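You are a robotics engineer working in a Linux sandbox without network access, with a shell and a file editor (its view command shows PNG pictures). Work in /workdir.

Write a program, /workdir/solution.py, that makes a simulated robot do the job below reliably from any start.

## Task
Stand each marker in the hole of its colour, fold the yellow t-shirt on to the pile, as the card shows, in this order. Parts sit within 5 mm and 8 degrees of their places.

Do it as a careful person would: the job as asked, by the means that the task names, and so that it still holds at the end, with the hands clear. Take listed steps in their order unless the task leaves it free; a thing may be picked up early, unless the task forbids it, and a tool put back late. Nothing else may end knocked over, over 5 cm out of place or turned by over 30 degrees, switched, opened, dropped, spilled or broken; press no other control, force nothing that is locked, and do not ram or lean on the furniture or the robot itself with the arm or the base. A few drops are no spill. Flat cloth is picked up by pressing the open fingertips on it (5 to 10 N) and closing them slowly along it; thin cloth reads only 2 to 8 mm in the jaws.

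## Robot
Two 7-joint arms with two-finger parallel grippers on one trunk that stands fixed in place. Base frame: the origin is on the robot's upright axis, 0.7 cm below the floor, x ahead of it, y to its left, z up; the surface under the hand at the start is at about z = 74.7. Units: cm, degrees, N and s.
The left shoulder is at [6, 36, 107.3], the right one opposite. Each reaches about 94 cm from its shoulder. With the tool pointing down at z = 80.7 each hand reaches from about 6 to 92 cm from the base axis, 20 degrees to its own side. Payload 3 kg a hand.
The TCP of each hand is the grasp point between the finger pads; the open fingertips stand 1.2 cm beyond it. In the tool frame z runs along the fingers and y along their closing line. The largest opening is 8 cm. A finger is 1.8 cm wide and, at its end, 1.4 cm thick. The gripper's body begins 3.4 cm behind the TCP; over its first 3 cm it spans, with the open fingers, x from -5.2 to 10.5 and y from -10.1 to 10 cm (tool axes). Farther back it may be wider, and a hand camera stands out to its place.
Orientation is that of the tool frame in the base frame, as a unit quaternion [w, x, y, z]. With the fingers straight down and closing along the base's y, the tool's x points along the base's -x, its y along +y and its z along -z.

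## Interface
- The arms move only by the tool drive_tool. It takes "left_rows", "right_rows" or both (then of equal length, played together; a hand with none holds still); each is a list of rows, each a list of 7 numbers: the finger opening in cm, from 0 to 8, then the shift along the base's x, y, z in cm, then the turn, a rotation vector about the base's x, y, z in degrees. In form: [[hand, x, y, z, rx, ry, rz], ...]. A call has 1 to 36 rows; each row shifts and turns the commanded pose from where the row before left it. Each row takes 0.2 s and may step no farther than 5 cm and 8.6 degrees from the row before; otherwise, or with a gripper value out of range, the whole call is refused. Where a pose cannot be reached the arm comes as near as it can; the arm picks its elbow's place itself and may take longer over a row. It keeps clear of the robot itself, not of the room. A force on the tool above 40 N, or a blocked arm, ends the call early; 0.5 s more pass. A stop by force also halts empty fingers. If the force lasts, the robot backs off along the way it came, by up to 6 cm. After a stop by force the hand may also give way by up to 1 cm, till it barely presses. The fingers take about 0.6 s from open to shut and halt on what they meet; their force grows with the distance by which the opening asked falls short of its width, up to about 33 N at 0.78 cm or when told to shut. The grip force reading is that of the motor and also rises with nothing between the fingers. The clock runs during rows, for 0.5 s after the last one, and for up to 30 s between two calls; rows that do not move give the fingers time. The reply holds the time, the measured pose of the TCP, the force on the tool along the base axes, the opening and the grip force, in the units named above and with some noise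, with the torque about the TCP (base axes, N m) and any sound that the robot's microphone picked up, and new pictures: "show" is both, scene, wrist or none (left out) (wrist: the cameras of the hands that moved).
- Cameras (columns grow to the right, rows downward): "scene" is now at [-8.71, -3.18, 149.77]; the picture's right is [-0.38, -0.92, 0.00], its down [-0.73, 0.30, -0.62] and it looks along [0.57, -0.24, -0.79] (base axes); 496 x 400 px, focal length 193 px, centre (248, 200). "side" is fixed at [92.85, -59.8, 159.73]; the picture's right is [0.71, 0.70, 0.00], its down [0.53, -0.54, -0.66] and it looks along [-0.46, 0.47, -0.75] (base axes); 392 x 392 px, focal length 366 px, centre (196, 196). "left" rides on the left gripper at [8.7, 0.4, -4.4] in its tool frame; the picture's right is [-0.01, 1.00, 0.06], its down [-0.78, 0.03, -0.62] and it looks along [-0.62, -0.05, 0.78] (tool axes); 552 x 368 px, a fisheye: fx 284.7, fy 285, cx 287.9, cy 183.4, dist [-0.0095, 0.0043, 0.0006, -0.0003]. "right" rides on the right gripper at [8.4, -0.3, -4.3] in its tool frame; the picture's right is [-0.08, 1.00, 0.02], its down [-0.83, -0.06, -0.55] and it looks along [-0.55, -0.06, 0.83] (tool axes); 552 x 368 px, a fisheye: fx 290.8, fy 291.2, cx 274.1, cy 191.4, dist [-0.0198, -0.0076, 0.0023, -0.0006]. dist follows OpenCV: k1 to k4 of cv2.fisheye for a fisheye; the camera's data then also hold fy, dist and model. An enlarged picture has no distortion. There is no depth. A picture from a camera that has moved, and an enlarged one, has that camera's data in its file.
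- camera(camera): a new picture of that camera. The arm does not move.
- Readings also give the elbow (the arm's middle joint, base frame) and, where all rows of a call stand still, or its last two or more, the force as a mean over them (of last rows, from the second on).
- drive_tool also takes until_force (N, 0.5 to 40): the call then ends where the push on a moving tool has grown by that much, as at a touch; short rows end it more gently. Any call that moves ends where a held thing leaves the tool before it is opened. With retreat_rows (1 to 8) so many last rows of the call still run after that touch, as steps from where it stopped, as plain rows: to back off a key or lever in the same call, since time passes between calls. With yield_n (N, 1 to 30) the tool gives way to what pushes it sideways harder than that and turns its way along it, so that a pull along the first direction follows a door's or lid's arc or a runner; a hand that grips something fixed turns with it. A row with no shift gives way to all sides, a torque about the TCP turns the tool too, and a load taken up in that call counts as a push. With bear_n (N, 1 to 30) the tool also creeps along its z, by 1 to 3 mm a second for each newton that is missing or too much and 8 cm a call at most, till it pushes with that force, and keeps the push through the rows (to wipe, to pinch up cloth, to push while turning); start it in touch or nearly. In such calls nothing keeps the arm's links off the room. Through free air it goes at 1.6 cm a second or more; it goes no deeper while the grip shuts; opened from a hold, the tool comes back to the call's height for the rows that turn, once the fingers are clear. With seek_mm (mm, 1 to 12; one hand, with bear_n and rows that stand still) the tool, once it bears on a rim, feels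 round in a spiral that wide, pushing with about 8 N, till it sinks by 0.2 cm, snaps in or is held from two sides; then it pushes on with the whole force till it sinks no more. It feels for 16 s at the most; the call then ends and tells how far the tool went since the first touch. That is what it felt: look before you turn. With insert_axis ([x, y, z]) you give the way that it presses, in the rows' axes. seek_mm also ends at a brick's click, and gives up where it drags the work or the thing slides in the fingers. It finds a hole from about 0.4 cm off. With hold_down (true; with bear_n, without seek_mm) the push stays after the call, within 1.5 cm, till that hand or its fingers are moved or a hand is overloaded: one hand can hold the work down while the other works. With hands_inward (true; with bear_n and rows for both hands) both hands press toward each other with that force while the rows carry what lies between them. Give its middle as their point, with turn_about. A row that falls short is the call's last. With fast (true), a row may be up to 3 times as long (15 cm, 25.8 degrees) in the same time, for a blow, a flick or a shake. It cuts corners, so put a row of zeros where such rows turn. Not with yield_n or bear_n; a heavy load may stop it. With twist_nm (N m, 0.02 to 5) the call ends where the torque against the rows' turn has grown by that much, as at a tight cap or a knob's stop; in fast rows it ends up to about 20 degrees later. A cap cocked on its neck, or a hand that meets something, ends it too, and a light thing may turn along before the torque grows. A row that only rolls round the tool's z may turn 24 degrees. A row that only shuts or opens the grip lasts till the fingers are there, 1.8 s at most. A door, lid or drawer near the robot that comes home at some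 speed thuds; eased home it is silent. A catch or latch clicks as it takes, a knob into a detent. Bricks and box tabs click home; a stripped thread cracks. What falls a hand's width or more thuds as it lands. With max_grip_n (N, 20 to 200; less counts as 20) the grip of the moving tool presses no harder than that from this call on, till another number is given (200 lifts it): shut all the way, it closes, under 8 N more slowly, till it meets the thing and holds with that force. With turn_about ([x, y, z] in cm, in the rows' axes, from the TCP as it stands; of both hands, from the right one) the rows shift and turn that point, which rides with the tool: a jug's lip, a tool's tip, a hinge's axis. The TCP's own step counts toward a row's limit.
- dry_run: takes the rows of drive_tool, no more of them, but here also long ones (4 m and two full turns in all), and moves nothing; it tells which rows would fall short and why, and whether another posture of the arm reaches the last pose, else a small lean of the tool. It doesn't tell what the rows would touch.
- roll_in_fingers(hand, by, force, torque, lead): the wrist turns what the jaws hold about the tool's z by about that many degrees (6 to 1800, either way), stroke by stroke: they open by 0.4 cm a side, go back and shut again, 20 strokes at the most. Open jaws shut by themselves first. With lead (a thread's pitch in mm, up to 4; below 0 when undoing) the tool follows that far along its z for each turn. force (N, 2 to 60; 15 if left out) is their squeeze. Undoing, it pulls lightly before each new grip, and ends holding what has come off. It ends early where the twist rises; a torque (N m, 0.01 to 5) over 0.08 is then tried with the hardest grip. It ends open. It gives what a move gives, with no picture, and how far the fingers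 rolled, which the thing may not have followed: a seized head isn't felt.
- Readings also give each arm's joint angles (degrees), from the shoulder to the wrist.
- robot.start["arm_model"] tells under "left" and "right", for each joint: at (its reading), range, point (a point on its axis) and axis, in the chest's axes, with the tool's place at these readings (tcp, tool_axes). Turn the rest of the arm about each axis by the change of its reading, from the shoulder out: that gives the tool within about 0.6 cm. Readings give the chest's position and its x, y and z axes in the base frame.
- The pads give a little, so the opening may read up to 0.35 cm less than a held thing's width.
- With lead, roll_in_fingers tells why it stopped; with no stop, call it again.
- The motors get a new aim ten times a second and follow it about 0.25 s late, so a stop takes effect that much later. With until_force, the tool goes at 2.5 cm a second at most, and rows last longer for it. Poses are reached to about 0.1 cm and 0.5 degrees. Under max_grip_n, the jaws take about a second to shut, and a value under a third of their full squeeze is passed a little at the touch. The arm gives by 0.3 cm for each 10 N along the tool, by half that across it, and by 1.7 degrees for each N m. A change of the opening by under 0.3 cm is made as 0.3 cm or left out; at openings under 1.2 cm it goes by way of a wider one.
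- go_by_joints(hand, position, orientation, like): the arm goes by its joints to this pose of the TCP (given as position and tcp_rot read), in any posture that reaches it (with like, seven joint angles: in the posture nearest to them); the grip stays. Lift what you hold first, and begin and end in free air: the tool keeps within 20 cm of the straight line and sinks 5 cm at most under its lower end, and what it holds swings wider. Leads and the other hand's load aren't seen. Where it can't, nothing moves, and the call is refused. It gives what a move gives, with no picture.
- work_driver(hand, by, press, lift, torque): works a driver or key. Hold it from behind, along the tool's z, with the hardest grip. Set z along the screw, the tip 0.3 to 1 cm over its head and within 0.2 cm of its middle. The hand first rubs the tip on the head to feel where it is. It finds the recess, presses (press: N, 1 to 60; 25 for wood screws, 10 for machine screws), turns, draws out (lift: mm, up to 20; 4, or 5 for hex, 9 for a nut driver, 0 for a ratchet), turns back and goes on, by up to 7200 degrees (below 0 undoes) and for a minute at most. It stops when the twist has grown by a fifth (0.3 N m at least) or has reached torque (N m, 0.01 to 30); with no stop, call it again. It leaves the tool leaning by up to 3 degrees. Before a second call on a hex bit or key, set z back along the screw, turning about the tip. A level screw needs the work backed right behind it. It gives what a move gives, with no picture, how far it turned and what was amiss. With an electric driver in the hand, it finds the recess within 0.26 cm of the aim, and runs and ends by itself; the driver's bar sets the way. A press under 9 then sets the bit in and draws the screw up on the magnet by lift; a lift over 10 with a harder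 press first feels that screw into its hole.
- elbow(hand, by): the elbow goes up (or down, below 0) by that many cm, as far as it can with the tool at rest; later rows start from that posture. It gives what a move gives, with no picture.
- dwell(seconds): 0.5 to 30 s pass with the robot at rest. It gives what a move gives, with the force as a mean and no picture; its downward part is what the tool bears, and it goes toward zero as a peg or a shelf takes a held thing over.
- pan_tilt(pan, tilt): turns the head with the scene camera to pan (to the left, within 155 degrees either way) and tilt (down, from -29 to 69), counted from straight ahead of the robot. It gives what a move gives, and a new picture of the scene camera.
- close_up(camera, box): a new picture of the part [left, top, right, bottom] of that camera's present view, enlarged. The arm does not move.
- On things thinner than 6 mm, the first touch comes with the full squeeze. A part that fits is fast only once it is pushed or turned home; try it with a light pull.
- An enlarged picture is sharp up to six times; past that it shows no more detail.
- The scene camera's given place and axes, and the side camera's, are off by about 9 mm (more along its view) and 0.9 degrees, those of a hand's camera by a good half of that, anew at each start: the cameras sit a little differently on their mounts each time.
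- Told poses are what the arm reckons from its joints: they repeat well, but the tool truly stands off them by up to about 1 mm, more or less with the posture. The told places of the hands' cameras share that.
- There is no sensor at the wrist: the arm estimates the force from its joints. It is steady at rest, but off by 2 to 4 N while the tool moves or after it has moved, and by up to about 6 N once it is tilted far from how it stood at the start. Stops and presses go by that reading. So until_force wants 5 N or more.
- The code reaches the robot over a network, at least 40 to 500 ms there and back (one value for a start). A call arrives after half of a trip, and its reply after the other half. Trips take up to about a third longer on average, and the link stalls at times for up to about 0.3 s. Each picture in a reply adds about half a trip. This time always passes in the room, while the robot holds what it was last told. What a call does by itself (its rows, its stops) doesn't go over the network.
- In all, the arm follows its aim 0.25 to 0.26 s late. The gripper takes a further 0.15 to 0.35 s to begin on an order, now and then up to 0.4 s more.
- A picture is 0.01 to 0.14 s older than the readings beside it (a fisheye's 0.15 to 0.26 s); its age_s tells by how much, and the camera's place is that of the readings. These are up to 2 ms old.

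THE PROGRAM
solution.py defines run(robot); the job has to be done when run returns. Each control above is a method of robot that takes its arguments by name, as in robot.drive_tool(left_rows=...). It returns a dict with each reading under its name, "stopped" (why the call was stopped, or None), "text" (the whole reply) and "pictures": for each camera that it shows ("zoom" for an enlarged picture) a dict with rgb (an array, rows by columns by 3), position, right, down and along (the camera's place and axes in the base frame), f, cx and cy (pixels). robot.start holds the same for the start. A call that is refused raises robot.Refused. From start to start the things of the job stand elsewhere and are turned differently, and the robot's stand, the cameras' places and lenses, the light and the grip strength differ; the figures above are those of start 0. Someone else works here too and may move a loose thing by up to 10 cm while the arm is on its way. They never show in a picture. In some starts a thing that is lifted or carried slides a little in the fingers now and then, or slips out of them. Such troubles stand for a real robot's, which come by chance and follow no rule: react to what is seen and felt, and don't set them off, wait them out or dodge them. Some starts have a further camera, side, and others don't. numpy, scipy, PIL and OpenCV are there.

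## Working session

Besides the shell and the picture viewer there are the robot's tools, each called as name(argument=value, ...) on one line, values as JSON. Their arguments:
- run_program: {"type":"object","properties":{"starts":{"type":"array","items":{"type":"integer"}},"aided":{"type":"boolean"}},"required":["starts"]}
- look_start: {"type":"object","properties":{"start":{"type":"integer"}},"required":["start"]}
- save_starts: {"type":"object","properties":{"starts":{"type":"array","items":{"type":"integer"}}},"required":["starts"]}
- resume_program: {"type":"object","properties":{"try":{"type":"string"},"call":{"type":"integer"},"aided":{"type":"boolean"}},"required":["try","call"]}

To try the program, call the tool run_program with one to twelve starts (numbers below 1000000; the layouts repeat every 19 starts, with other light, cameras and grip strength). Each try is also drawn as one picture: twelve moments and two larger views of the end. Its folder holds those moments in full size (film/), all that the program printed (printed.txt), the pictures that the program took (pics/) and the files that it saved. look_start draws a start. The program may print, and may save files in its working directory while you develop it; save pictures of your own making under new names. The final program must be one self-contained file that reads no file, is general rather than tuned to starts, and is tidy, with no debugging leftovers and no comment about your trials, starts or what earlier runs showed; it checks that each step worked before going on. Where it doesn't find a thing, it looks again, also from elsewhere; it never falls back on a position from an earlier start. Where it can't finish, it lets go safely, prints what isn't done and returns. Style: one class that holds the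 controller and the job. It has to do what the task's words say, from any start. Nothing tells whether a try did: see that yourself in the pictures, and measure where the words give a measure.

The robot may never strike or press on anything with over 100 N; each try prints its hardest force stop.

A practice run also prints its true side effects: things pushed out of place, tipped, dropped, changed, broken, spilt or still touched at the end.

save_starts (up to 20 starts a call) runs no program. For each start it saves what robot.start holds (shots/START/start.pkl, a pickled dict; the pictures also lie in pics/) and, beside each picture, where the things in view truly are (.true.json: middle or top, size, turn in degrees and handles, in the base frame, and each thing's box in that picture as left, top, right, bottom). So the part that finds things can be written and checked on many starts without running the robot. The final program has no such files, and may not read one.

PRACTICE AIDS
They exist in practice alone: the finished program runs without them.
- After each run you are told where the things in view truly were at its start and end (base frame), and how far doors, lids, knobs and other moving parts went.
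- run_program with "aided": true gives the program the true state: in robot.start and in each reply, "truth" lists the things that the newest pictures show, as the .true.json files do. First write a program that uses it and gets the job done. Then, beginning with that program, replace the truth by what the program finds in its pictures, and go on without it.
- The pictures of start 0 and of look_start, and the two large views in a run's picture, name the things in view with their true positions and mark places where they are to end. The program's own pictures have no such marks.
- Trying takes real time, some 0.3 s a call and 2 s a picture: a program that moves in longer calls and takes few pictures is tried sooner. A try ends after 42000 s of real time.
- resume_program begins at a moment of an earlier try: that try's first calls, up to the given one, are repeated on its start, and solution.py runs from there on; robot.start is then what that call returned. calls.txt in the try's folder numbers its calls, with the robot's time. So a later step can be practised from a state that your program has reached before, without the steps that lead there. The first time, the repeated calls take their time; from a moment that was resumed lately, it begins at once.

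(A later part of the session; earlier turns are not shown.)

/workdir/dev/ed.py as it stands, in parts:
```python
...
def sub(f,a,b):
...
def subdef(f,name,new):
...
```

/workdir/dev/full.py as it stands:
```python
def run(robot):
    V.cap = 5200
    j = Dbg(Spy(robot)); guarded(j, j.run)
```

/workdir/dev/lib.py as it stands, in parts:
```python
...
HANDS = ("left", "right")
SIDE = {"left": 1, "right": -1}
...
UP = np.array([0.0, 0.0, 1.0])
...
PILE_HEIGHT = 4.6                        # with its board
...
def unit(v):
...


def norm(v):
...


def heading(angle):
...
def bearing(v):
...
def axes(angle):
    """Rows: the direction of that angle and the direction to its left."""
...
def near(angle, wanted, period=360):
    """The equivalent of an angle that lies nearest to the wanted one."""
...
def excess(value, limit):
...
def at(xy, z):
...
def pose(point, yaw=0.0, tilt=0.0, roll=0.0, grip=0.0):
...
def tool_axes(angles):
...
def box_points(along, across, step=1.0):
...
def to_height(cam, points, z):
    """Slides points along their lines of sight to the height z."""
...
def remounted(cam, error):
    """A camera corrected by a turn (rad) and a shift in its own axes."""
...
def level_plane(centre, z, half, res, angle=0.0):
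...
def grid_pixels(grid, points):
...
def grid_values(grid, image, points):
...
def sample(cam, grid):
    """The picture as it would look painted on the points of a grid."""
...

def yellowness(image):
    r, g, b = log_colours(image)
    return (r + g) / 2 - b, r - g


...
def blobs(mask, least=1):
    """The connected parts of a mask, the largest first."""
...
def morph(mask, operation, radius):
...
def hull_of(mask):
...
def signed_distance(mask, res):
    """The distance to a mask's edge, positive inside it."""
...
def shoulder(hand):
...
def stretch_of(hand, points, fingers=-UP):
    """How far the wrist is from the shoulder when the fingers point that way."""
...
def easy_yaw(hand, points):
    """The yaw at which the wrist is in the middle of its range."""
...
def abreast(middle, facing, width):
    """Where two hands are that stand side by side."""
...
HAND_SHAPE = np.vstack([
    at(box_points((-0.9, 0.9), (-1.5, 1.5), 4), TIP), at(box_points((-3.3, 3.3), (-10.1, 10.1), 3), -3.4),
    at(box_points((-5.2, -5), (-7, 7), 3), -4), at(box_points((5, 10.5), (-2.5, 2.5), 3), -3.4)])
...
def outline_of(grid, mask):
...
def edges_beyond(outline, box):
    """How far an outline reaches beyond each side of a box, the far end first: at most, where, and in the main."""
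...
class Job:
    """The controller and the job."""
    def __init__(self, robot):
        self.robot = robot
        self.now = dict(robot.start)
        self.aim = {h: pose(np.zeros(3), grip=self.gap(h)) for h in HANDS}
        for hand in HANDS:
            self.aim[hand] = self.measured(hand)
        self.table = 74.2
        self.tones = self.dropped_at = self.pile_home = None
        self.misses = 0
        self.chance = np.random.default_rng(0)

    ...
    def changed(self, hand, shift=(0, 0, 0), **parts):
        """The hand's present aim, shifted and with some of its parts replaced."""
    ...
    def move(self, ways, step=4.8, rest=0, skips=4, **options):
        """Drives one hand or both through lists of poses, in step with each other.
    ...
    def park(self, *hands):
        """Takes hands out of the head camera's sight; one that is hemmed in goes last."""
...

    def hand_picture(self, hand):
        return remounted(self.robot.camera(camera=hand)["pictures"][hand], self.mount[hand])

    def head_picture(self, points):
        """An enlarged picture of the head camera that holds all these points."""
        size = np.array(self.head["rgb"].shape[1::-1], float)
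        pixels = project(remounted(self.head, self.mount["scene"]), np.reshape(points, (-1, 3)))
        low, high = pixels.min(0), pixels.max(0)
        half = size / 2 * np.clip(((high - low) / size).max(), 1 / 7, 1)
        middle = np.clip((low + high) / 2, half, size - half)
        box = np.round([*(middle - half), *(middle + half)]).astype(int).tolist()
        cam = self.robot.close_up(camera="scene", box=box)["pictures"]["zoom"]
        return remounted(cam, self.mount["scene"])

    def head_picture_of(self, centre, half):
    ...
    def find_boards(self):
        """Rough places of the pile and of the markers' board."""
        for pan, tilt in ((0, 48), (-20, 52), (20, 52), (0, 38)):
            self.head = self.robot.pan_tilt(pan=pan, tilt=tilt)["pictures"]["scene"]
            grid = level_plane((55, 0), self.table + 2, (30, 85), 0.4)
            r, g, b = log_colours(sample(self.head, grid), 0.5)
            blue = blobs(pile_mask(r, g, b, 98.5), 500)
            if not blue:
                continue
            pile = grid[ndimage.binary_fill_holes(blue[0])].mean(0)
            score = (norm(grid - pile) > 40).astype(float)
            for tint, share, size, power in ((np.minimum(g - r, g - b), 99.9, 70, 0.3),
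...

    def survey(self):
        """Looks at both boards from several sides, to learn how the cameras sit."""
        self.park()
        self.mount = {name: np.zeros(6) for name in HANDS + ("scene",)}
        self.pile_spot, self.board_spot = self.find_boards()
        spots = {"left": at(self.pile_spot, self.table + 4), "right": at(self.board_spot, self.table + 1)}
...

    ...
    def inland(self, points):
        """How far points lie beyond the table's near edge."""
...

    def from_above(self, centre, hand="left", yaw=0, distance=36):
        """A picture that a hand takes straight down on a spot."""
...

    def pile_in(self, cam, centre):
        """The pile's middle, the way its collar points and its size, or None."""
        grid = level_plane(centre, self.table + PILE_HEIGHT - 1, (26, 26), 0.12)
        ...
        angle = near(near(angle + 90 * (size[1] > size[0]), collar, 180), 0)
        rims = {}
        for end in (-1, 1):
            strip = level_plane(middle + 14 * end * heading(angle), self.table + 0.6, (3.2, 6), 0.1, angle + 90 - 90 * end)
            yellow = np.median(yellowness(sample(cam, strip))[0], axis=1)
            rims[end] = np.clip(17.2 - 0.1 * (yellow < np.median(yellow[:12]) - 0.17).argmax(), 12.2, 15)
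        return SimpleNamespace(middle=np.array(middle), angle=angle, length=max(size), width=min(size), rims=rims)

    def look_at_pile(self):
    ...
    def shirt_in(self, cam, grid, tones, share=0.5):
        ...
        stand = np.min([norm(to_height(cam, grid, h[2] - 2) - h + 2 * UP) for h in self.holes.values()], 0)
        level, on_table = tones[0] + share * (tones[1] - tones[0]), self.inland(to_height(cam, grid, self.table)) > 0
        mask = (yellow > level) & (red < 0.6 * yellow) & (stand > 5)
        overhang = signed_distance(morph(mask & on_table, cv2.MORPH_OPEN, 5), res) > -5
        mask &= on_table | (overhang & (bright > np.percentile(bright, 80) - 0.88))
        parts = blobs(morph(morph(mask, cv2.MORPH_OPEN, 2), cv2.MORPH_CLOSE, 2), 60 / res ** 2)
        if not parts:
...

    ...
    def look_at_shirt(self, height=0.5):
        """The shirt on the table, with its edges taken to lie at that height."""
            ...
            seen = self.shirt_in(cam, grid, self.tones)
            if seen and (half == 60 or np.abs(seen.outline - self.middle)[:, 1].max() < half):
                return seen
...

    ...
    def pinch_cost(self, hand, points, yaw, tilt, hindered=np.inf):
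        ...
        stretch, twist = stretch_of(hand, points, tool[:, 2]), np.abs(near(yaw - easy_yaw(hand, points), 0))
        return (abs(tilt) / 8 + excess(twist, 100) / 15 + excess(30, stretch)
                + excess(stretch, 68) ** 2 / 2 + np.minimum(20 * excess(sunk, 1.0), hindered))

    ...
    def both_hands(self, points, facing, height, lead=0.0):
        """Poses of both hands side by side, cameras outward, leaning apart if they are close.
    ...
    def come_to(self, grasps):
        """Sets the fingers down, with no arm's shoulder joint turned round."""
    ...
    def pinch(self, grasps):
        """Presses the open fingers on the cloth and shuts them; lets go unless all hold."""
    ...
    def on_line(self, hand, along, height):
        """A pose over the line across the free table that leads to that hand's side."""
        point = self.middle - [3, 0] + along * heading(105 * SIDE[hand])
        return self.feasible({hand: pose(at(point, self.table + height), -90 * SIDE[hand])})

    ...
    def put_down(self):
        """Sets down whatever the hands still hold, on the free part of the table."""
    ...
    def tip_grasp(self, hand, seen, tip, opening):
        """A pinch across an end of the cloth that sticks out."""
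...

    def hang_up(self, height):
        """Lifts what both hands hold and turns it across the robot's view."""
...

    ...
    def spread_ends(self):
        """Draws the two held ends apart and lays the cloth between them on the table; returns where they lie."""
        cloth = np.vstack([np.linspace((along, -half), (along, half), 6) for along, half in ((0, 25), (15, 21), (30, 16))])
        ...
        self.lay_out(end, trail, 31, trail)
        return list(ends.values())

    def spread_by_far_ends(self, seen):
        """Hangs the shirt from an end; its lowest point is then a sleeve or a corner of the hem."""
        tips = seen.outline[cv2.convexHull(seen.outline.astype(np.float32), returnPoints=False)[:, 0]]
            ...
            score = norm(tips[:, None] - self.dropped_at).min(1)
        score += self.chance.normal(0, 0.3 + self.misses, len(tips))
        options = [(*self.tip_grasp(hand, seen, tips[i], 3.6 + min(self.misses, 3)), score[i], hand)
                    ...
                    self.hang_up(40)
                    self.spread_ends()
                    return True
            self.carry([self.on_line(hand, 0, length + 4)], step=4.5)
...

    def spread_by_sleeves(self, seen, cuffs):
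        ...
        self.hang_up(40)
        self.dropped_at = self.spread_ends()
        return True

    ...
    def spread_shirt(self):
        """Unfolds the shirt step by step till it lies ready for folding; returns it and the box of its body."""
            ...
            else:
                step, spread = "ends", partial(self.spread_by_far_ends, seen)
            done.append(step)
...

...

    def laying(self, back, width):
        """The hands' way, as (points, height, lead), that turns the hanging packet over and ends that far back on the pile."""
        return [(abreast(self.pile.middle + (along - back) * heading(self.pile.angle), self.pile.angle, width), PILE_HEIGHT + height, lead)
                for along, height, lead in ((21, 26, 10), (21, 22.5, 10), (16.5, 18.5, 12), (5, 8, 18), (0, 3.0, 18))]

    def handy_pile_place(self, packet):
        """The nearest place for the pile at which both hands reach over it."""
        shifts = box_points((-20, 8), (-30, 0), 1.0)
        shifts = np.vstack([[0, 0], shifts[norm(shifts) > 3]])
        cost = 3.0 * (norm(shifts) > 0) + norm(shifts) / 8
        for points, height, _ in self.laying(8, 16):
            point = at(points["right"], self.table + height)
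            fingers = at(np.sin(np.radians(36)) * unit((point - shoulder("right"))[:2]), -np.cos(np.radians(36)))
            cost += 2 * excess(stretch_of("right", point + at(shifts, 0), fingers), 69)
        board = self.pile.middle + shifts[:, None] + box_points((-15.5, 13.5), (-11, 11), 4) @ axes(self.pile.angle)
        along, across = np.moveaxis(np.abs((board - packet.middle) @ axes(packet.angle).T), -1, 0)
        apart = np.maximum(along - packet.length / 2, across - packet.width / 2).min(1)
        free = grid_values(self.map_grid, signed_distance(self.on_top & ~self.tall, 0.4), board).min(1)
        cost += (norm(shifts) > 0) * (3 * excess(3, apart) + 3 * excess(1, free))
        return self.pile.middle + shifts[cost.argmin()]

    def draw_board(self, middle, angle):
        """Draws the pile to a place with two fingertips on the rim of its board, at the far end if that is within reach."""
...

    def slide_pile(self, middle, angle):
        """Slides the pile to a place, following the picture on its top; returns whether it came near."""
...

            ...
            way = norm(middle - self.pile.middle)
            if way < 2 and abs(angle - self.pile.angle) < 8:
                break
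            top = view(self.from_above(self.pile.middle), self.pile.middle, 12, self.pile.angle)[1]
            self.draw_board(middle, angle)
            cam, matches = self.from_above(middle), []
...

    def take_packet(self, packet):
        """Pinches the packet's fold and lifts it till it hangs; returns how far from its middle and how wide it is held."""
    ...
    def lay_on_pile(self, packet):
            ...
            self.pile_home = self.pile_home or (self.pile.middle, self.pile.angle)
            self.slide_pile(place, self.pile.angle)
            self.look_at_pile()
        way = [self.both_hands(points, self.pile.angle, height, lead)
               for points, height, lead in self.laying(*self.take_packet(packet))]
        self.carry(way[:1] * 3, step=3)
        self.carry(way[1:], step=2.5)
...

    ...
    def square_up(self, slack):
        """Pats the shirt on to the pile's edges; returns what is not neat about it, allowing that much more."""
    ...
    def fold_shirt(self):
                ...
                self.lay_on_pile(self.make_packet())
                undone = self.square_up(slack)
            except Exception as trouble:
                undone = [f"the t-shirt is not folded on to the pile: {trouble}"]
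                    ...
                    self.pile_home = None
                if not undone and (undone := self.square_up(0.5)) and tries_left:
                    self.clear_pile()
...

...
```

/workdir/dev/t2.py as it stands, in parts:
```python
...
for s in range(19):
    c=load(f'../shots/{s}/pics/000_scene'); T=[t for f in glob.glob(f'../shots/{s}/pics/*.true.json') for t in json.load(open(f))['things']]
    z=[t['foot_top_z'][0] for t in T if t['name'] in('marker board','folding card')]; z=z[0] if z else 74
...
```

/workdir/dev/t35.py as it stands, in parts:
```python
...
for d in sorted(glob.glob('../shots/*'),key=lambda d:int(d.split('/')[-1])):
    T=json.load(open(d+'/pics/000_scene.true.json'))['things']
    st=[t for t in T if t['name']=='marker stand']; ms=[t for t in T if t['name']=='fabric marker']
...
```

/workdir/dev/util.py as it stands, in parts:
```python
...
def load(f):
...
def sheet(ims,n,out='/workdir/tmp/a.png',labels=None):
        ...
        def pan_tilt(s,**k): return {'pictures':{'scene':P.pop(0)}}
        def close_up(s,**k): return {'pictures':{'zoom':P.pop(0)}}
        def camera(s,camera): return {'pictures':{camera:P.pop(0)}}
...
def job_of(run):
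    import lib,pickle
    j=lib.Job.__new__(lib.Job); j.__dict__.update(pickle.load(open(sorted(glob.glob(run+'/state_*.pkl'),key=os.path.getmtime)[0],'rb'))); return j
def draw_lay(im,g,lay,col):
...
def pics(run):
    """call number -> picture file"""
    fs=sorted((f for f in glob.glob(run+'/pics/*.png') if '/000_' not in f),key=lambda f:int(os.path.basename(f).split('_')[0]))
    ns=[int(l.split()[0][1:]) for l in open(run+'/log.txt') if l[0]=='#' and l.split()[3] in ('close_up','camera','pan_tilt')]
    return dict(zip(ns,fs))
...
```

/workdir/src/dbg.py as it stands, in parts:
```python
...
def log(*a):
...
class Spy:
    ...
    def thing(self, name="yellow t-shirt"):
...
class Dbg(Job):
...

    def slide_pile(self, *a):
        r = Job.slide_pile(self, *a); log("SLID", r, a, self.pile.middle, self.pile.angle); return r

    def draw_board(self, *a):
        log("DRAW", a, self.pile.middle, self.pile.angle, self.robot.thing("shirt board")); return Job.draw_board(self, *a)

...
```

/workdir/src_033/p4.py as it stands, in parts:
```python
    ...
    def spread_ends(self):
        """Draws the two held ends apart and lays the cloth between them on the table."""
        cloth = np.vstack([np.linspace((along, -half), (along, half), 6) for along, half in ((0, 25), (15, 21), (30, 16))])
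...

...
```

```bash
cd /workdir; cp -r src src_034; cd dev; cat > t40.py <<'E'
from util import *
import lib,re,pickle
from lib import *
np.set_printoptions(precision=2,suppress=True)
ims=[]
for run in sorted(glob.glob('../runs/03[0-4]_*')):
    if not glob.glob(run+'/state_*'): continue
    j=job_of(run); P=pics(run)
    n=[int(l.split()[0][1:]) for l in open(run+'/log.txt') if l[0]=='#' and 'camera' in l and 'from_above' in l][0]
    cam=remounted(load(P[n]),j.mount['left']); p=j.pile
    grid=level_plane(p.middle,j.table+0.6,(20,17),0.12,p.angle)
    im=sample(cam,grid); y=yellowness(im)[0]
    m=blobs(morph(y<np.percentile(y,80)-0.17,cv2.MORPH_OPEN,3))[0]
    rims=np.array([e.half+e.main for e in edges_beyond(outline_of(grid,hull_of(m)),p)])
    s=int(run.split('start')[1])
    f=P[n].replace('.png','.true.json'); t=None
    for f in glob.glob(run+'/pics/*.true.json')+glob.glob(f'../shots/{s}/pics/*.true.json'):
        t=t or next((x for x in json.load(open(f))['things'] if x['name']=='shirt board'),None)
    if t:
        off=(np.array(t['centre'][:2])-p.middle)@axes(p.angle).T; tr=np.array([t['size'][1]/2+off[0],t['size'][0]/2+off[1],t['size'][1]/2-off[0],t['size'][0]/2-off[1]])
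    print(s,s%19,rims,rims-tr if t else None, round(p.rims[1],1) if hasattr(p,'rims') else None)
    c=p.middle+np.array([[rims[0],rims[1]],[rims[0],-rims[3]],[-rims[2],-rims[3]],[-rims[2],rims[1]]])@axes(p.angle)
    cv2.polylines(im,[grid_pixels(grid,c).round().astype(np.int32)],True,(255,0,0),1); ims.append(cv2.resize(im,None,fx=.55,fy=.55,interpolation=cv2.INTER_AREA))
sheet(ims[-32:],8)
E
python3 t40.py
```

```text
69 12 [13.16 11.12 13.36 10.84] None 13.1
70 13 [14.   10.76 14.2  10.48] None 13.9
71 14 [14.12 10.28 14.44 10.12] None 14.1
72 15 [13.76 11.24 13.96 10.72] None 13.7
73 16 [12.92 10.04 13.24  9.88] None 13.0
74 17 [14.   10.52 14.2  10.24] None 14.0
75 18 [14.12 10.64 14.44 10.36] None 14.0
76 0 [14.36 10.64 14.68 10.48] None 14.3
77 1 [13.4  10.4  13.6  10.12] None 13.3
78 2 [12.8  11.48 13.   10.84] None 12.7
79 3 [14.   11.6  14.2  11.32] None 13.9
80 4 [13.28 11.12 13.48 10.84] None 13.3
82 6 [12.8  11.12 13.   10.48] None 12.8
84 8 [13.64 10.76 13.96 10.36] None 13.6
85 9 [12.56 10.4  12.76 10.12] None 12.5
87 11 [14.12 11.48 14.68 10.96] None 14.1
88 12 [13.16 11.12 13.36 10.96] None 13.1
90 14 [14.12 10.16 14.32 10.  ] None 14.0
91 15 [13.52 11.   13.72 10.72] None 13.5
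92 16 [13.16 10.52 13.36 10.12] None 13.2
93 17 [14.12 10.76 14.44 10.36] None 14.1
96 1 [13.4  10.52 13.6  10.48] None 13.2
98 3 [13.76 11.24 13.84 10.96] None 13.7
99 4 [13.4  11.36 13.72 10.84] None 13.3
100 5 [13.04 11.72 13.12 11.2 ] None 13.0
105 10 [13.88 10.4  14.08 10.12] None 13.8
107 12 [13.04 11.12 13.18 10.6 ] None 12.9
108 13 [13.88 10.76 14.08 10.36] None 13.8
110 15 [13.64 11.12 13.72 10.72] [ 0.13  0.09 -0.07  0.15] 13.6
111 16 [13.16 10.04 13.24 10.  ] None 13.1
112 17 [14.48 11.12 14.92 10.6 ] None 14.5
113 18 [14.   10.64 14.32 10.12] None 13.9
114 0 [14.36 10.64 14.68 10.48] None 14.3
116 2 [12.92 11.72 13.24 10.96] None 12.8
45 7 [13.4  10.52 13.72 10.12] None 13.4
100 5 [13.04 11.72 13.12 11.2 ] None 13.0
101 6 [12.92 15.32 19.96 10.48] None 12.8
102 7 [13.52 10.52 13.72 10.24] None 13.4
104 9 [12.32 10.4  12.64 10.  ] None 12.3
105 10 [14.   10.52 14.08 10.12] None 13.8
107 12 [12.92 11.24 13.24 10.6 ] None 12.9
110 15 [13.64 11.   13.72 10.72] [ 0.08  0.07 -0.02  0.05] 13.5
111 16 [13.16 10.04 13.36 10.  ] None 13.1
112 17 [14.48 11.   14.8  10.72] None 14.5
113 18 [14.   10.64 14.32 10.12] None 14.0
115 1 [13.28 10.4  13.72 10.36] [-0.1   0.21  0.2   0.15] 13.3
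116 2 [12.92 11.72 13.24 10.96] None 12.8
```

View /workdir/tmp/a.png

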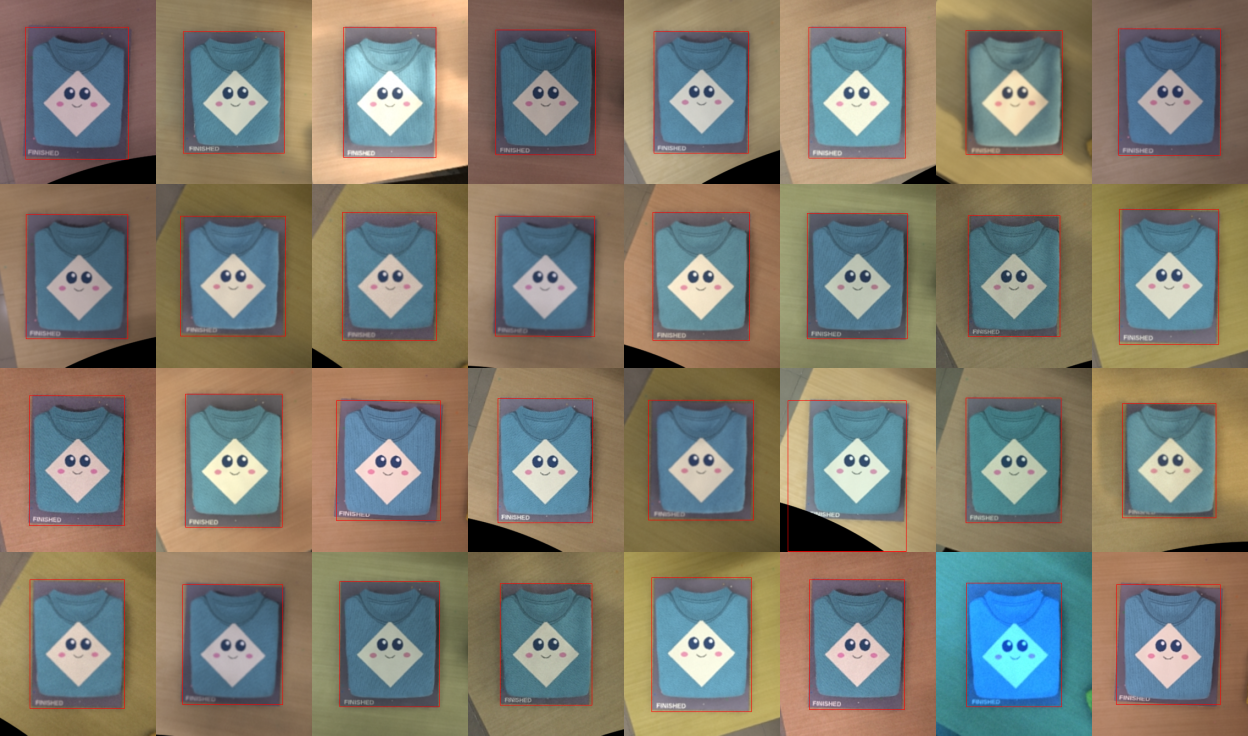

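```bash
cd /workdir/dev; cat > e40.py <<'E'
from ed import *
# board rims on four sides
sub('p4','''        rims = {}
        for end in (-1, 1):
            strip = level_plane(middle + 14 * end * heading(angle), self.table + 0.6, (3.2, 6), 0.1, angle + 90 - 90 * end)
            yellow = np.median(yellowness(sample(cam, strip))[0], axis=1)
            rims[end] = np.clip(17.2 - 0.1 * (yellow < np.median(yellow[:12]) - 0.17).argmax(), 12.2, 15)
''','''        wood, rims = np.percentile(((r + g) / 2 - b)[~top], 65), {}
        for turn, half in ((0, max(size) / 2), (90, min(size) / 2), (-90, min(size) / 2)):
            strip = level_plane(middle + (half + 2.3) * heading(angle + turn), self.table + 0.6, (1.7, 6), 0.1, angle + turn)
            rims[turn] = half + 0.6 + 0.1 * (np.median(yellowness(sample(cam, strip))[0], axis=1) < wood - 0.17).sum()
''')
sub('p4','''"""The pile's middle, the way its collar points and its size, or None."""''','''"""The pile's middle, the way its collar points, its size and how far its board reaches, or None."""''')
# thin strips along the table's edge
sub('p4','''        level, on_table = tones[0] + share * (tones[1] - tones[0]), self.inland(to_height(cam, grid, self.table)) > 0
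        mask = (yellow > level) & (red < 0.6 * yellow) & (stand > 5)
        overhang = signed_distance(morph(mask & on_table, cv2.MORPH_OPEN, 5), res) > -5
        mask &= on_table | (overhang & (bright > np.percentile(bright, 80) - 0.88))
''','''        level, inland = tones[0] + share * (tones[1] - tones[0]), self.inland(to_height(cam, grid, self.table))
        mask = (yellow > level) & (red < 0.6 * yellow) & (stand > 5)
        overhang = signed_distance(morph(mask & (inland > 0), cv2.MORPH_OPEN, 6), res) > -5
        mask &= (inland > 0) | (overhang & (bright > np.percentile(bright, 80) - 0.88))
        mask &= (inland > 3.5) | (signed_distance(morph(mask, cv2.MORPH_OPEN, 7), res) > -0.6)
''')
# keep off the other arm's shoulder
sub('p4','''        return (abs(tilt) / 8 + excess(twist, 100) / 15 + excess(30, stretch)
''','''        from_other_arm = norm((points - shoulder(hand) * [1, -1, 1])[..., :2])
        return (abs(tilt) / 8 + excess(twist, 100) / 15 + excess(30, stretch) + excess(31, from_other_arm) ** 2 / 3
''')
sub('p4','''        point = self.middle - [3, 0] + along * heading(105 * SIDE[hand])
''','''        point = self.middle - [3, 0] + max(along, -34 - SIDE[hand] * self.middle[1]) * heading(105 * SIDE[hand])
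''')
# free corner after any laying by two ends; more chance as steps go by
sub('p4','''        """Draws the two held ends apart and lays the cloth between them on the table; returns where they lie."""''','''        """Draws the two held ends apart and lays the cloth between them on the table."""''')
sub('p4','''        return list(ends.values())
''','''        self.dropped_at = list(ends.values())
''')
sub('p4','''        self.dropped_at = self.spread_ends()
''','''        self.spread_ends()
''')
sub('p4','''    def spread_by_far_ends(self, seen):
        """Hangs the shirt from an end; its lowest point is then a sleeve or a corner of the hem."""''','''    def spread_by_far_ends(self, seen, vagary):
        """Hangs the shirt from an end, chosen with that much chance; its lowest point is then a sleeve or a hem corner."""''')
sub('p4','''self.chance.normal(0, 0.3 + self.misses, len(tips))''','''self.chance.normal(0, vagary, len(tips))''')
sub('p4','''partial(self.spread_by_far_ends, seen)''','''partial(self.spread_by_far_ends, seen, self.misses + np.clip(len(done) - 3, 0.3, 5))''')
sub('p4','''            if seen and (half == 60 or np.abs(seen.outline - self.middle)[:, 1].max() < half):''','''            if seen and np.abs(seen.outline - self.middle)[:, 1].max() < half:''')
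sub('p4','''    def hang_up(self, height):''','''    def free_fingers(self):
        """If the shirt is not on the table, it may have caught on a finger: the other hand pulls it off."""
        for hand, other in (HANDS, HANDS[::-1]):
            with suppress(RuntimeError):
                return self.look_at_shirt()
            way = [self.on_line(hand, *spot)[hand] + pose(0 * UP, grip=4) for spot in ((23, 60), (-16, 52), (5, 36), (23, 21))]
            self.move({hand: way})
            with suppress(RuntimeError):
                seen = self.look_at_shirt()
                tip = seen.outline[norm(seen.outline - way[-1][:2]).argmax()]
                self.pinch({other: self.tip_grasp(other, seen, tip, 5)[1]})
            self.move({hand: way[0]}, step=1.5)
            self.put_down()

    def hang_up(self, height):''')
sub('p5','''        self.park()
        seen, body = self.spread_shirt()''','''        self.park()
        self.free_fingers()
        seen, body = self.spread_shirt()''')
subdef('p5','handy_pile_place','''
    def handy_pile_place(self, packet):
        """A place for the pile, few and short strokes away, at which both hands reach over it."""
        strokes = np.array([(along, across) for along in (0, *range(-24, -3)) for across in (0, *range(-28, -3))])
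        places = self.pile.middle + strokes @ axes(self.pile.angle)
        cost = 2 * (strokes != 0).sum(1) + norm(strokes) / 8
        farthest = at(places + [13, -8] @ axes(self.pile.angle), self.table + PILE_HEIGHT + 24)
        reach = norm(farthest - shoulder("right"))
        cost += 0.3 * excess(reach, 82) + 2 * excess(reach, 88.5)
        board = places[:, None] + box_points((-13.5, 13.5), (-11, 11), 4) @ axes(self.pile.angle)
        along, across = np.moveaxis(np.abs((board - packet.middle) @ axes(packet.angle).T), -1, 0)
        apart = np.maximum(along - packet.length / 2, across - packet.width / 2).min(1)
        free = grid_values(self.map_grid, signed_distance(self.on_top & ~self.tall, 0.4), board).min(1)
        cost += strokes.any(1) * (1.5 + excess(6, apart) ** 2 / 3 + 3 * excess(1, free)
                                  + 0.3 * excess(42, norm(places - shoulder("left")[:2])))
        return places[cost.argmin()]
''')
subdef('p5','draw_board','''
    def stroke(self, start, end, angle):
        """A stroke of the left hand that slides the pile's board along or across, with its cost.

        The open fingertips push an edge of the board; only toward the collar the shut ones draw it by its rim.
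        """
        turn = round(near(near(0, bearing(start - end) - angle, 90), 45))
        drawn, turn = turn == 180, turn % 180 * np.sign(turn)
        out = (self.pile.rims[turn] + (-1.3 if drawn else 0.7)) * heading(angle + turn)
        options = []
        for tilt, cost in ((-20, 0.5), (36, 1.0 * drawn), (-10, 3), (-4, 5)):
            yaw = near(angle + turn + 180 * (tilt < 0), easy_yaw("left", end + out))
            tool = tool_axes([yaw, tilt, 0])
            shape = HAND_SHAPE @ tool.T
            points = at([start + out + 2 * unit(out) * (not drawn), end + out], self.table + 0.2 + 0.6 * drawn - shape[:, 2].min())
            stretch = stretch_of("left", points, tool[:, 2])
            cost += (excess(32, stretch) + 2 * excess(stretch, 68) + excess(np.abs(yaw - easy_yaw("left", points)), 145)).sum()
            cost += 20 * grid_values(self.map_grid, self.tall, points[:, None] + shape).max()
            options.append(SimpleNamespace(cost=cost, drawn=drawn, away=unit(out),
                                           poses=[pose(p, yaw, tilt, grip=0 if drawn else 8) for p in points]))
        return min(options, key=lambda option: option.cost)

    def slide_board(self, middle, angle):
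        """Takes the pile's board to a place by a stroke along and one across, in the easier order."""
        parts = [(middle - self.pile.middle) @ way * way for way in axes(angle)]
        routes = [self.pile.middle + np.cumsum([[0, 0]] + [p for p in order if norm(p) > 0.6], 0) for order in (parts, parts[::-1])]
        routes = [[self.stroke(start, end, angle) for start, end in zip(route, route[1:])] for route in routes]
        for stroke in min(routes, key=lambda route: sum(stroke.cost for stroke in route)):
            start, end = stroke.poses
            if not self.come_to({"left": start + pose(0.6 * stroke.drawn * UP)}):
                return
            if stroke.drawn:
                self.move({"left": start - pose(0.8 * UP)}, step=0.12, until_force=6)
                end[2] = self.aim["left"][2]
                self.move({"left": [self.aim["left"]] * 3 + [end]}, step=0.9, rest=1, bear_n=14)
            else:
                self.move({"left": end}, step=0.9, rest=1)
            self.move({"left": [self.changed("left", at(0.8 * stroke.away, 0.6) if not stroke.drawn else 0.8 * UP),
                                self.changed("left", at(2 * stroke.away, 7))]}, step=1.5)
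''')
sub('p5','''            if way < 2 and abs(angle - self.pile.angle) < 8:''','''            if way < within:''')
sub('p5','''    def slide_pile(self, middle, angle):''','''    def slide_pile(self, middle, angle, within=1.2):''')
sub('p5','''            self.draw_board(middle, angle)''','''            self.slide_board(middle, angle)''')
sub('p5','''            self.slide_pile(place, self.pile.angle)
            self.look_at_pile()
''','''            self.slide_pile(place, self.pile.angle, within=2)
            self.look_at_pile()
''')
subdef('p5','laying','''
    def laying(self, back, width):
        """The hands' way that turns the hanging packet over and ends that far back on the pile.

        The more the right hand has to lean out, the later the packet touches down, so it is aimed farther on.
        """
        def way(middle):
            return [self.both_hands(abreast(middle + (along - back) * heading(angle), angle, width), angle, PILE_HEIGHT + height, lead)
                    for along, height, lead in ((21, 26, 10), (21, 22.5, 10), (16.5, 18.5, 12), (5, 8, 18), (0, 3.0, 18))]

        angle = self.pile.angle
        lean = tool_axes(way(self.pile.middle)[1]["right"][3:6])[:2, 2] @ heading(angle)
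        return way(self.pile.middle + excess(lean, 0.25) * np.array([4, -2.8]) @ axes(angle))
''')
sub('p5','''        way = [self.both_hands(points, self.pile.angle, height, lead)
               for points, height, lead in self.laying(*self.take_packet(packet))]
''','''        way = self.laying(*self.take_packet(packet))
''')
sub('p5','''undone = self.square_up(slack)
''','''undone = self.square_up(slack + 0.8 * bool(self.pile_home))
''')
sub('p5','''(undone := self.square_up(0.5))''','''(undone := self.square_up(slack))''')
# white balance
sub('p0','''def yellowness(image):''','''def white_gains(image):
    """The gains that take a gross colour cast out of a camera's pictures; a mild one is left."""
    dimmest = image.min(-1)
    low, high = np.percentile(dimmest, [93, 99])
    white = np.median(np.log(image[(low <= dimmest) & (dimmest <= high)] + 4.0), 0)
    return np.exp((white.mean() - white) * (np.ptp(white) > 0.5))


def yellowness(image):''')
sub('p2','''        self.table = 74.2
''','''        self.gains = {name: white_gains(cam["rgb"]) for name, cam in robot.start["pictures"].items()}
        self.mount = {}
        self.table = 74.2
''')
sub('p2','''    def hand_picture(self, hand):
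        return remounted(self.robot.camera(camera=hand)["pictures"][hand], self.mount[hand])
''','''    def corrected(self, name, cam):
        """A picture of that camera, freed of the camera's cast and mounting error."""
        return dict(remounted(cam, self.mount[name]), rgb=np.clip(cam["rgb"] * self.gains[name], 0, 255).astype(np.uint8))

    def hand_picture(self, hand):
        return self.corrected(hand, self.robot.camera(camera=hand)["pictures"][hand])
''')
sub('p2','''        cam = self.robot.close_up(camera="scene", box=box)["pictures"]["zoom"]
        return remounted(cam, self.mount["scene"])
''','''        return self.corrected("scene", self.robot.close_up(camera="scene", box=box)["pictures"]["zoom"])
''')
sub('p2','''self.head = self.robot.pan_tilt(pan=pan, tilt=tilt)["pictures"]["scene"]''','''self.head = self.corrected("scene", self.robot.pan_tilt(pan=pan, tilt=tilt)["pictures"]["scene"])''')
sub('dbg','''    def slide_pile(self, *a):
        r = Job.slide_pile(self, *a); log("SLID", r, a, self.pile.middle, self.pile.angle); return r''','''    def slide_pile(self, *a, **k):
        r = Job.slide_pile(self, *a, **k); log("SLID", r, a, self.pile.middle, self.pile.angle, self.robot.thing("shirt board")); return r''')
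sub('dbg','''    def draw_board(self, *a):''','''    def slide_board(self, *a):''')
sub('dbg','''Job.draw_board(self, *a)''','''Job.slide_board(self, *a)''')
subdef('dbg','laying','')
E
python3 e40.py; grep -n "close_up\|robot.camera\|pictures" ../src/p[2-5].py; cd ..; ./mk.sh < dev/full.py; cat src/p3.py
```

```text
../src/p2.py:12:        self.gains = {name: white_gains(cam["rgb"]) for name, cam in robot.start["pictures"].items()}
../src/p2.py:157:        return self.corrected(hand, self.robot.camera(camera=hand)["pictures"][hand])
../src/p2.py:167:        return self.corrected("scene", self.robot.close_up(camera="scene", box=box)["pictures"]["zoom"])
../src/p2.py:181:            self.head = self.corrected("scene", self.robot.pan_tilt(pan=pan, tilt=tilt)["pictures"]["scene"])
../src/p2.py:221:        """Finds the mounting errors with which all pictures agree."""
../src/p3.py:22:        """Places the stand's holes from the survey's pictures."""

    # ------------------------------------------------------------- markers

    def rings_in(self, cam, z, colours=COLOURS):
        """The middles of the coloured rings that a picture shows at the height z."""
        grid = level_plane(self.board_spot + [6, 0], z, (22, 22), 0.1)
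        image = sample(cam, grid)
        radius = np.hypot(*np.mgrid[-24:25, -24:25]) * 0.1
        ring, hole, rim = (1.0 < radius) & (radius < 1.4), radius < 0.65, (1.95 < radius) & (radius < 2.4)
        kernel = ring / ring.sum() - hole / hole.sum() - rim / rim.sum()
        rings = {}
        for colour in colours:
            mask = colour_mask(image, colour)
            score = cv2.filter2D(mask.astype(np.float32), -1, kernel)
            if score.max() > 0.4:
                mask &= norm(grid - grid.reshape(-1, 3)[score.argmax()]) < 2.2
                moments = cv2.moments(cv2.convexHull(np.argwhere(blobs(mask)[0]).astype(np.int32)))
                rings[colour] = grid_points(grid, np.array([moments["m01"], moments["m10"]]) / moments["m00"])
        return rings

    def find_holes(self):
        """Places the stand's holes from the survey's pictures."""
        cams = self.views["right"] + [self.head_picture_of(at(self.board_spot, self.table + 2), 21)]
        rings = [self.rings_in(cam, self.table + 4.8) for cam in cams]
        seen = np.array([[c in found for c in COLOURS] for found in rings], float)
        if seen.sum(0).min() < 2:
            raise RuntimeError("the stand's holes are not to be seen")
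        pixels = [project(cam, [found.get(c, UP) for c in COLOURS]) for cam, found in zip(cams, rings)]
        holes, _ = triangulate(cams, pixels, seen)
        holes[:, 2] = np.clip(holes[:, 2].mean(), self.table + 4.2, self.table + 5.4)
        self.holes = dict(zip(COLOURS, holes))

    def stands(self, cam, colour):
        """Whether the marker is seen upright in its hole."""
        hole = self.holes[colour]
        sideways = unit(np.cross(UP, hole - cam["position"]))
        mask = colour_mask(sample(cam, plane(hole + 5 * UP, UP, sideways, (2, 1.6), 0.1)), colour)
        return np.mean((mask.sum(1) > 3) & (mask.sum(1) < 23)) > 0.9

    def marker_in(self, cam, colour, centre, half):
        """The two ends of a marker that lies near centre, or None."""
        grid = level_plane(centre, self.table + 1.2, (half, half), max(0.08, half / 250))
        mask = colour_mask(sample(cam, grid), colour)
        hole = self.holes[colour]
        return bar_of(grid, mask & (norm(to_height(cam, grid, hole[2]) - hole) > 2.1))

    def look_at_stand(self):
        """Follows the stand if it has moved; returns the colours that do not stand in it, from left to right."""
        cam = self.head_picture_of(np.mean(list(self.holes.values()), 0), 18)
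        for colour, ring in self.rings_in(cam, self.holes["red"][2]).items():
            if norm(ring - self.holes[colour]) > 0.3 and not self.stands(cam, colour):
                self.holes[colour] = ring
        return sorted((c for c in COLOURS if not self.stands(cam, c)), key=lambda c: -self.holes[c][1])

    def look_at_markers(self):
        """Returns the ends of the markers that do not stand yet (None if not found)."""
        self.park("right")
        lying = dict.fromkeys(self.look_at_stand())
        for half in (32, 55):
            if any(ends is None for ends in lying.values()):
                cam = self.head_picture_of(at(self.board_spot, self.table), half)
                for colour in [c for c in lying if lying[c] is None]:
                    lying[colour] = self.marker_in(cam, colour, self.board_spot, half)
        for shift, yaw in (((14, 0), 150), ((-8, -8), 0), ((0, 16), 60), ((0, -24), 60)):
            if any(ends is None for ends in lying.values()):
                spot = at(self.board_spot + shift, self.table)
                self.travel({"right": self.viewpoint(spot, 38, yaw, 20)}, rest=3)
                cam = self.hand_picture("right")
                for colour in [c for c in lying if lying[c] is None]:
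                    lying[colour] = self.marker_in(cam, colour, spot, 28)
        return lying

    def handy(self, ends, others):
        """Whether the leaning hand has the room and the reach to take this marker near its cap."""
        yaw = bearing(ends[1] - ends[0])
        grasp = ends[1, :2] - 2.3 * heading(yaw)
        along, across = ((np.array(list(self.holes.values()))[:, :2] - grasp) @ axes(yaw).T).T
        stretch = stretch_of("right", at(grasp, self.table + 12), tool_axes([yaw, MARKER_TILT, 0])[:, 2])
        return (not np.any((along > -15) & (along < 20) & (np.abs(across) < 13.8))
                and abs(yaw) < 125 and 26 < stretch < 67 and self.leeway(grasp, others) > 3.9)

    def leeway(self, point, others):
        return min([norm(np.linspace(*ends, 25)[:, :2] - point).min() for ends in others] + [50])

    def from_stand(self, point):
        """The level direction that leads away from the stand, or zero for a point that is clear of it."""
        offsets = point[:2] - np.linspace(*self.row(), 25)[:, :2]
        return at(unit(offsets[norm(offsets).argmin()]) * (norm(offsets).min() < 9), 0)

    def straddle(self, grasp):
        """Lowers the fingers round a marker; where one lands on the stand, they roll the marker away from it."""
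        for _ in range(4):
            if self.move({"right": grasp}, step=0.3, until_force=8):
                return
            away = 0.9 * self.from_stand(grasp) * (self.aim["right"][2] > grasp[2] + 0.25)
            self.move({"right": [self.changed("right", 0.15 * UP), self.changed("right", away + 0.15 * UP)]}, step=0.3)
            if not away.any():
                return
            grasp = grasp + pose(away)

    def take_marker(self, colour, ends, tilt, others):
        """Takes a lying marker: near its cap if the hand leans, else near its middle.

        Returns its ends as they lay, or None if it is not in the hand.
        """
        grasp = None
        for _ in range(5):
            cap = unit((ends[1] - ends[0])[:2])
            if tilt:
                point, yaw = ends[1, :2] - 2.0 * cap, bearing(cap)
            else:
                points = [ends.mean(0)[:2] + s * cap for s in (0, 1, -1, 2, -2)]
                point = max(points, key=lambda p: min(self.leeway(p, others), self.leeway(p, [self.row()]) - 2.2, 3.8))
                yaw = near(bearing(cap), 10 if grasp is None else grasp[3], 180)
            raised = grid_values(self.map_grid, self.board, point + box_points((-1.5, 1.5), (-1.5, 1.5)))
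            floor = self.table + 0.6 * (raised.max() > 0.5)
            new = pose(at(point, floor + (1.55 if tilt else 1.4)), yaw, tilt, grip=2.6)
            if grasp is not None and norm(new[:2] - grasp[:2]) < 1.0 and abs(new[3] - grasp[3]) < 8:
                break
            hover = new + pose(at(-(2.0 if tilt else -2.0) * heading(yaw), 9), grip=5.4)
            if not self.travel({"right": hover}, rest=2):
                return None
            grasp = new
            cam = self.hand_picture("right")
            ends = self.marker_in(cam, colour, ends.mean(0), 16)
            if ends is None:
                return None
            ends = to_height(cam, ends, floor + 0.75)
        else:
            return None
        above = new + pose(2.6 * UP)
        self.move({"right": self.changed("right", grip=new[6])}, rest=2)
        if self.move({"right": [new + pose(6 * UP), above]}, step=2.5, rest=1) and self.trim({"right": above}):
            self.straddle(new)
        if self.aim["right"][2] > new[2] + 0.65:
            return None
        self.move({"right": self.changed("right", grip=0)}, step=0.4, rest=3)
        self.taken_at = self.aim["right"].copy()
        if 1.0 < self.gap("right") < 2.0:
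            self.move({"right": self.changed("right", 3 * UP)}, step=1.5)
        if 1.0 < self.gap("right") < 2.0:
            return ends
        self.move({"right": [self.changed("right", grip=2.8), self.changed("right", 5 * UP, grip=2.8)]}, step=1)
        return None

    def free_place(self, others):
        """Where on the bare table a marker would lie handy: its middle and its way."""
        grid = self.map_grid
        bare = signed_distance(self.bare, 0.4)
        low = signed_distance(morph(self.bare | (self.board > 0), cv2.MORPH_CLOSE, 4)
                              | (grid[..., 0] < 36), 0.4)
        spots = box_points((38, 66), (self.board_spot[1] - 40, self.board_spot[1] + 25), 1.5)
        for spot in spots[np.argsort(norm(spots - self.board_spot + [4, 10]))]:
            for way in (0, -30, 30, -60, 60, -90):
                frame = axes(way)
                ends = spot + np.outer([-6, 6], frame[0])
                if (grid_values(grid, bare, np.linspace(*ends, 7)).min() > 3.5
                        and grid_values(grid, low, spot + box_points((2, 13), (-11, 11), 2) @ frame).min() > 0
                        and min(self.leeway(p, others) for p in np.linspace(*ends, 7)) > 4.8
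                        and all(self.handy(ends + slack, others) for slack in box_points((-1, 1), (-1, 1), 3))):
                    return spot, way
        raise RuntimeError("there is no free place to lay a marker down")

    def shift_marker(self, colour, ends, others):
        """Lays a marker where the leaning hand can take it."""
        spot, way = self.free_place(others)
        ends = self.take_marker(colour, ends, 0, others)
        if ends is None:
            return
        cap = unit((ends[1] - ends[0])[:2])
        point = spot + heading(way) * ((self.taken_at[:2] - ends.mean(0)[:2]) @ cap)
        yaw = near(self.taken_at[3] + way - bearing(cap), bearing(point - [6, -36]) + 45)
        away = 4 * self.from_stand(self.taken_at)
        height = self.table + (17 if self.standing else 8.5)
        down = pose(at(point, self.table + 1.5), yaw)
        if self.move({"right": [self.changed("right", z=height), self.changed("right", away, z=height),
                                pose(at(point, height), yaw), down + pose(UP)]}, step=3):
            self.move({"right": down}, step=0.4, until_force=8)
        self.move({"right": self.changed("right", grip=3)}, step=0.7, rest=2)

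    def row(self):
        holes = sorted(self.holes.values(), key=lambda hole: hole[1])
        return np.array([holes[0], holes[-1]])

    def stand_angle(self):
        return bearing(self.row()[1] - self.row()[0]) - 90

    def marker_in_hand(self, colour):
        """The held marker's foot and its upward axis, in the tool frame."""
        hand = self.measured("right")
        tool = tool_axes(hand[3:6])
        cam = self.head_picture_of(hand[:3] - 4 * UP, 11)
        upward = unit(UP - tool[2, 1] * tool[:, 1])
        grid = plane(hand[:3] - 7.5 * upward, upward, np.cross(upward, tool[:, 1]), (5.5, 7), 0.06)
        parts = [grid[b] for b in blobs(colour_mask(sample(cam, grid), colour), 300)[:3]]
        if not parts:
            return None
        points = np.concatenate(parts)
        middle = points.mean(0)
        axis = np.linalg.svd(points - middle, full_matrices=False)[2][0]
        axis *= np.sign(axis[2])
        low, high = np.percentile((points - middle) @ axis, [0.2, 99.8])
        shaft = points[np.abs((points - middle) @ axis - (low + high) / 2) < (high - low) / 2 - 1.0]
        if high - low < 5 or len(shaft) < 200:
            return None
        sideways = np.cross(axis, tool[:, 1])
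        slope, offset = np.polyfit((shaft - middle) @ axis, (shaft - middle) @ sideways, 1)
        sight = unit(middle - cam["position"])
        low += 0.5 * abs(sight @ axis) / np.sqrt(1 - (sight @ axis) ** 2)
        foot = middle + low * axis + (offset + slope * low) * sideways
        return (foot - hand[:3]) @ tool, unit(axis + slope * sideways) @ tool

    def feel_into_hole(self, entry, depth):
        """Lowers the marker; where its foot meets the rim, tries again a little to each side."""
        offsets = [radius * heading(entry[3] + turn + half) for radius, turns in ((0.28, (0, 60, 120)), (0.55, (0, 30, 150, 90)))
                   for turn in turns for half in (0, 180)]
        for offset in [(0, 0)] + offsets:
            over = entry + pose(at(offset, 0.7))
            self.move({"right": [self.changed("right", z=over[2]), over]}, step=1.5, rest=1)
            if not self.trim({"right": over}, 0.09) or self.gap("right") < 0.9:
                return False
            self.move({"right": entry + pose(at(offset, -depth))}, step=0.3, until_force=6)
            if entry[2] - self.measured("right")[2] > 0.9:
                return True
        return False

    def insert_marker(self, colour):
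        """Turns the held marker upright, lowers it into its hole and lets go."""
        def shown(height):
            hole = self.holes[colour]
            return pose(hole + [3, -2.5, height], bearing(hole - shoulder("right")) + 95, MARKER_TILT - 90)

        for _ in range(2):
            self.move({"right": self.changed("right", z=max(self.aim["right"][2], self.table + 26))}, step=3.5, skips=0)
            if not self.unwind("right", shown(25)):
                self.move({"right": [self.changed("right", yaw=shown(25)[3]), shown(25)]}, step=3.5)
            self.look_at_stand()
            self.move({"right": [shown(22), shown(13.5)]}, step=3, rest=2)
            held = self.marker_in_hand(colour) if self.gap("right") > 0.9 else None
            if held is None:
                break
            (foot, axis), hole = held, self.holes[colour]
            tilt = float(np.clip(-np.degrees(np.arctan2(-axis[0], -axis[2])), -75, -30))
            for yaw in self.stand_angle() + np.arange(135, 80, -5):
                tool = tool_axes([yaw, tilt, 0])
                if stretch_of("right", hole - tool @ foot, tool[:, 2]) < 68:
                    break
            if (tool @ axis)[2] < 0.995 or -(tool @ foot)[2] < 6.5:
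                break
            entry = pose(hole - tool @ foot, yaw, tilt)
            self.move({"right": [entry + pose(3 * UP), entry + pose(UP)]}, step=1.5)
            lowest = entry[2] + (HAND_SHAPE @ tool[2]).min()
            if self.feel_into_hole(entry, min(2.8, lowest - self.table - 1.3)):
                self.move({"right": self.changed("right", grip=3.0)}, step=0.5, rest=3)
                back = at(-2.2 * heading(yaw), 1.5)
                self.move({"right": [self.changed("right", back), self.changed("right", back + 14 * UP)]}, step=2.5)
                return
        self.lay_marker_down()

    def lay_marker_down(self):
        """Puts a marker that did not go in back on the table."""
        if self.aim["right"][6] == 0 and self.gap("right") > 0.9:
            spot, way = self.free_place(self.lying_about)
            down = pose(at(spot + 4 * heading(way), self.table + 1.6), way, MARKER_TILT)
            self.travel({"right": down + pose(6 * UP)}, clear=24)
            self.move({"right": down}, step=0.5, until_force=6)
        self.move({"right": self.changed("right", grip=3)}, step=0.7, rest=2)

    def stand_markers(self):
        """Fills the holes from left to right; the hand then never meets a standing marker."""
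        for _ in range(14):
            lying = self.look_at_markers()
            self.standing = len(COLOURS) - len(lying)
            found = {c: ends for c, ends in lying.items() if ends is not None}
            if not found:
                break
            others = {c: [ends for k, ends in found.items() if k != c] for c in found}
            awkward = [c for c in found if not self.handy(found[c], [])]
            colour = min(awkward, key=lambda c: self.leeway(found[c].mean(0)[:2], [self.row()]),
                         default=next(iter(found)))
            self.lying_about = others[colour]
            if not self.handy(found[colour], others[colour]):
                self.shift_marker(colour, found[colour], others[colour])
            elif self.take_marker(colour, found[colour], MARKER_TILT, others[colour]) is not None:
                self.insert_marker(colour)
        else:
            lying = self.look_at_markers()
        return [f"the {colour} marker does not stand in its hole" for colour in lying]
```

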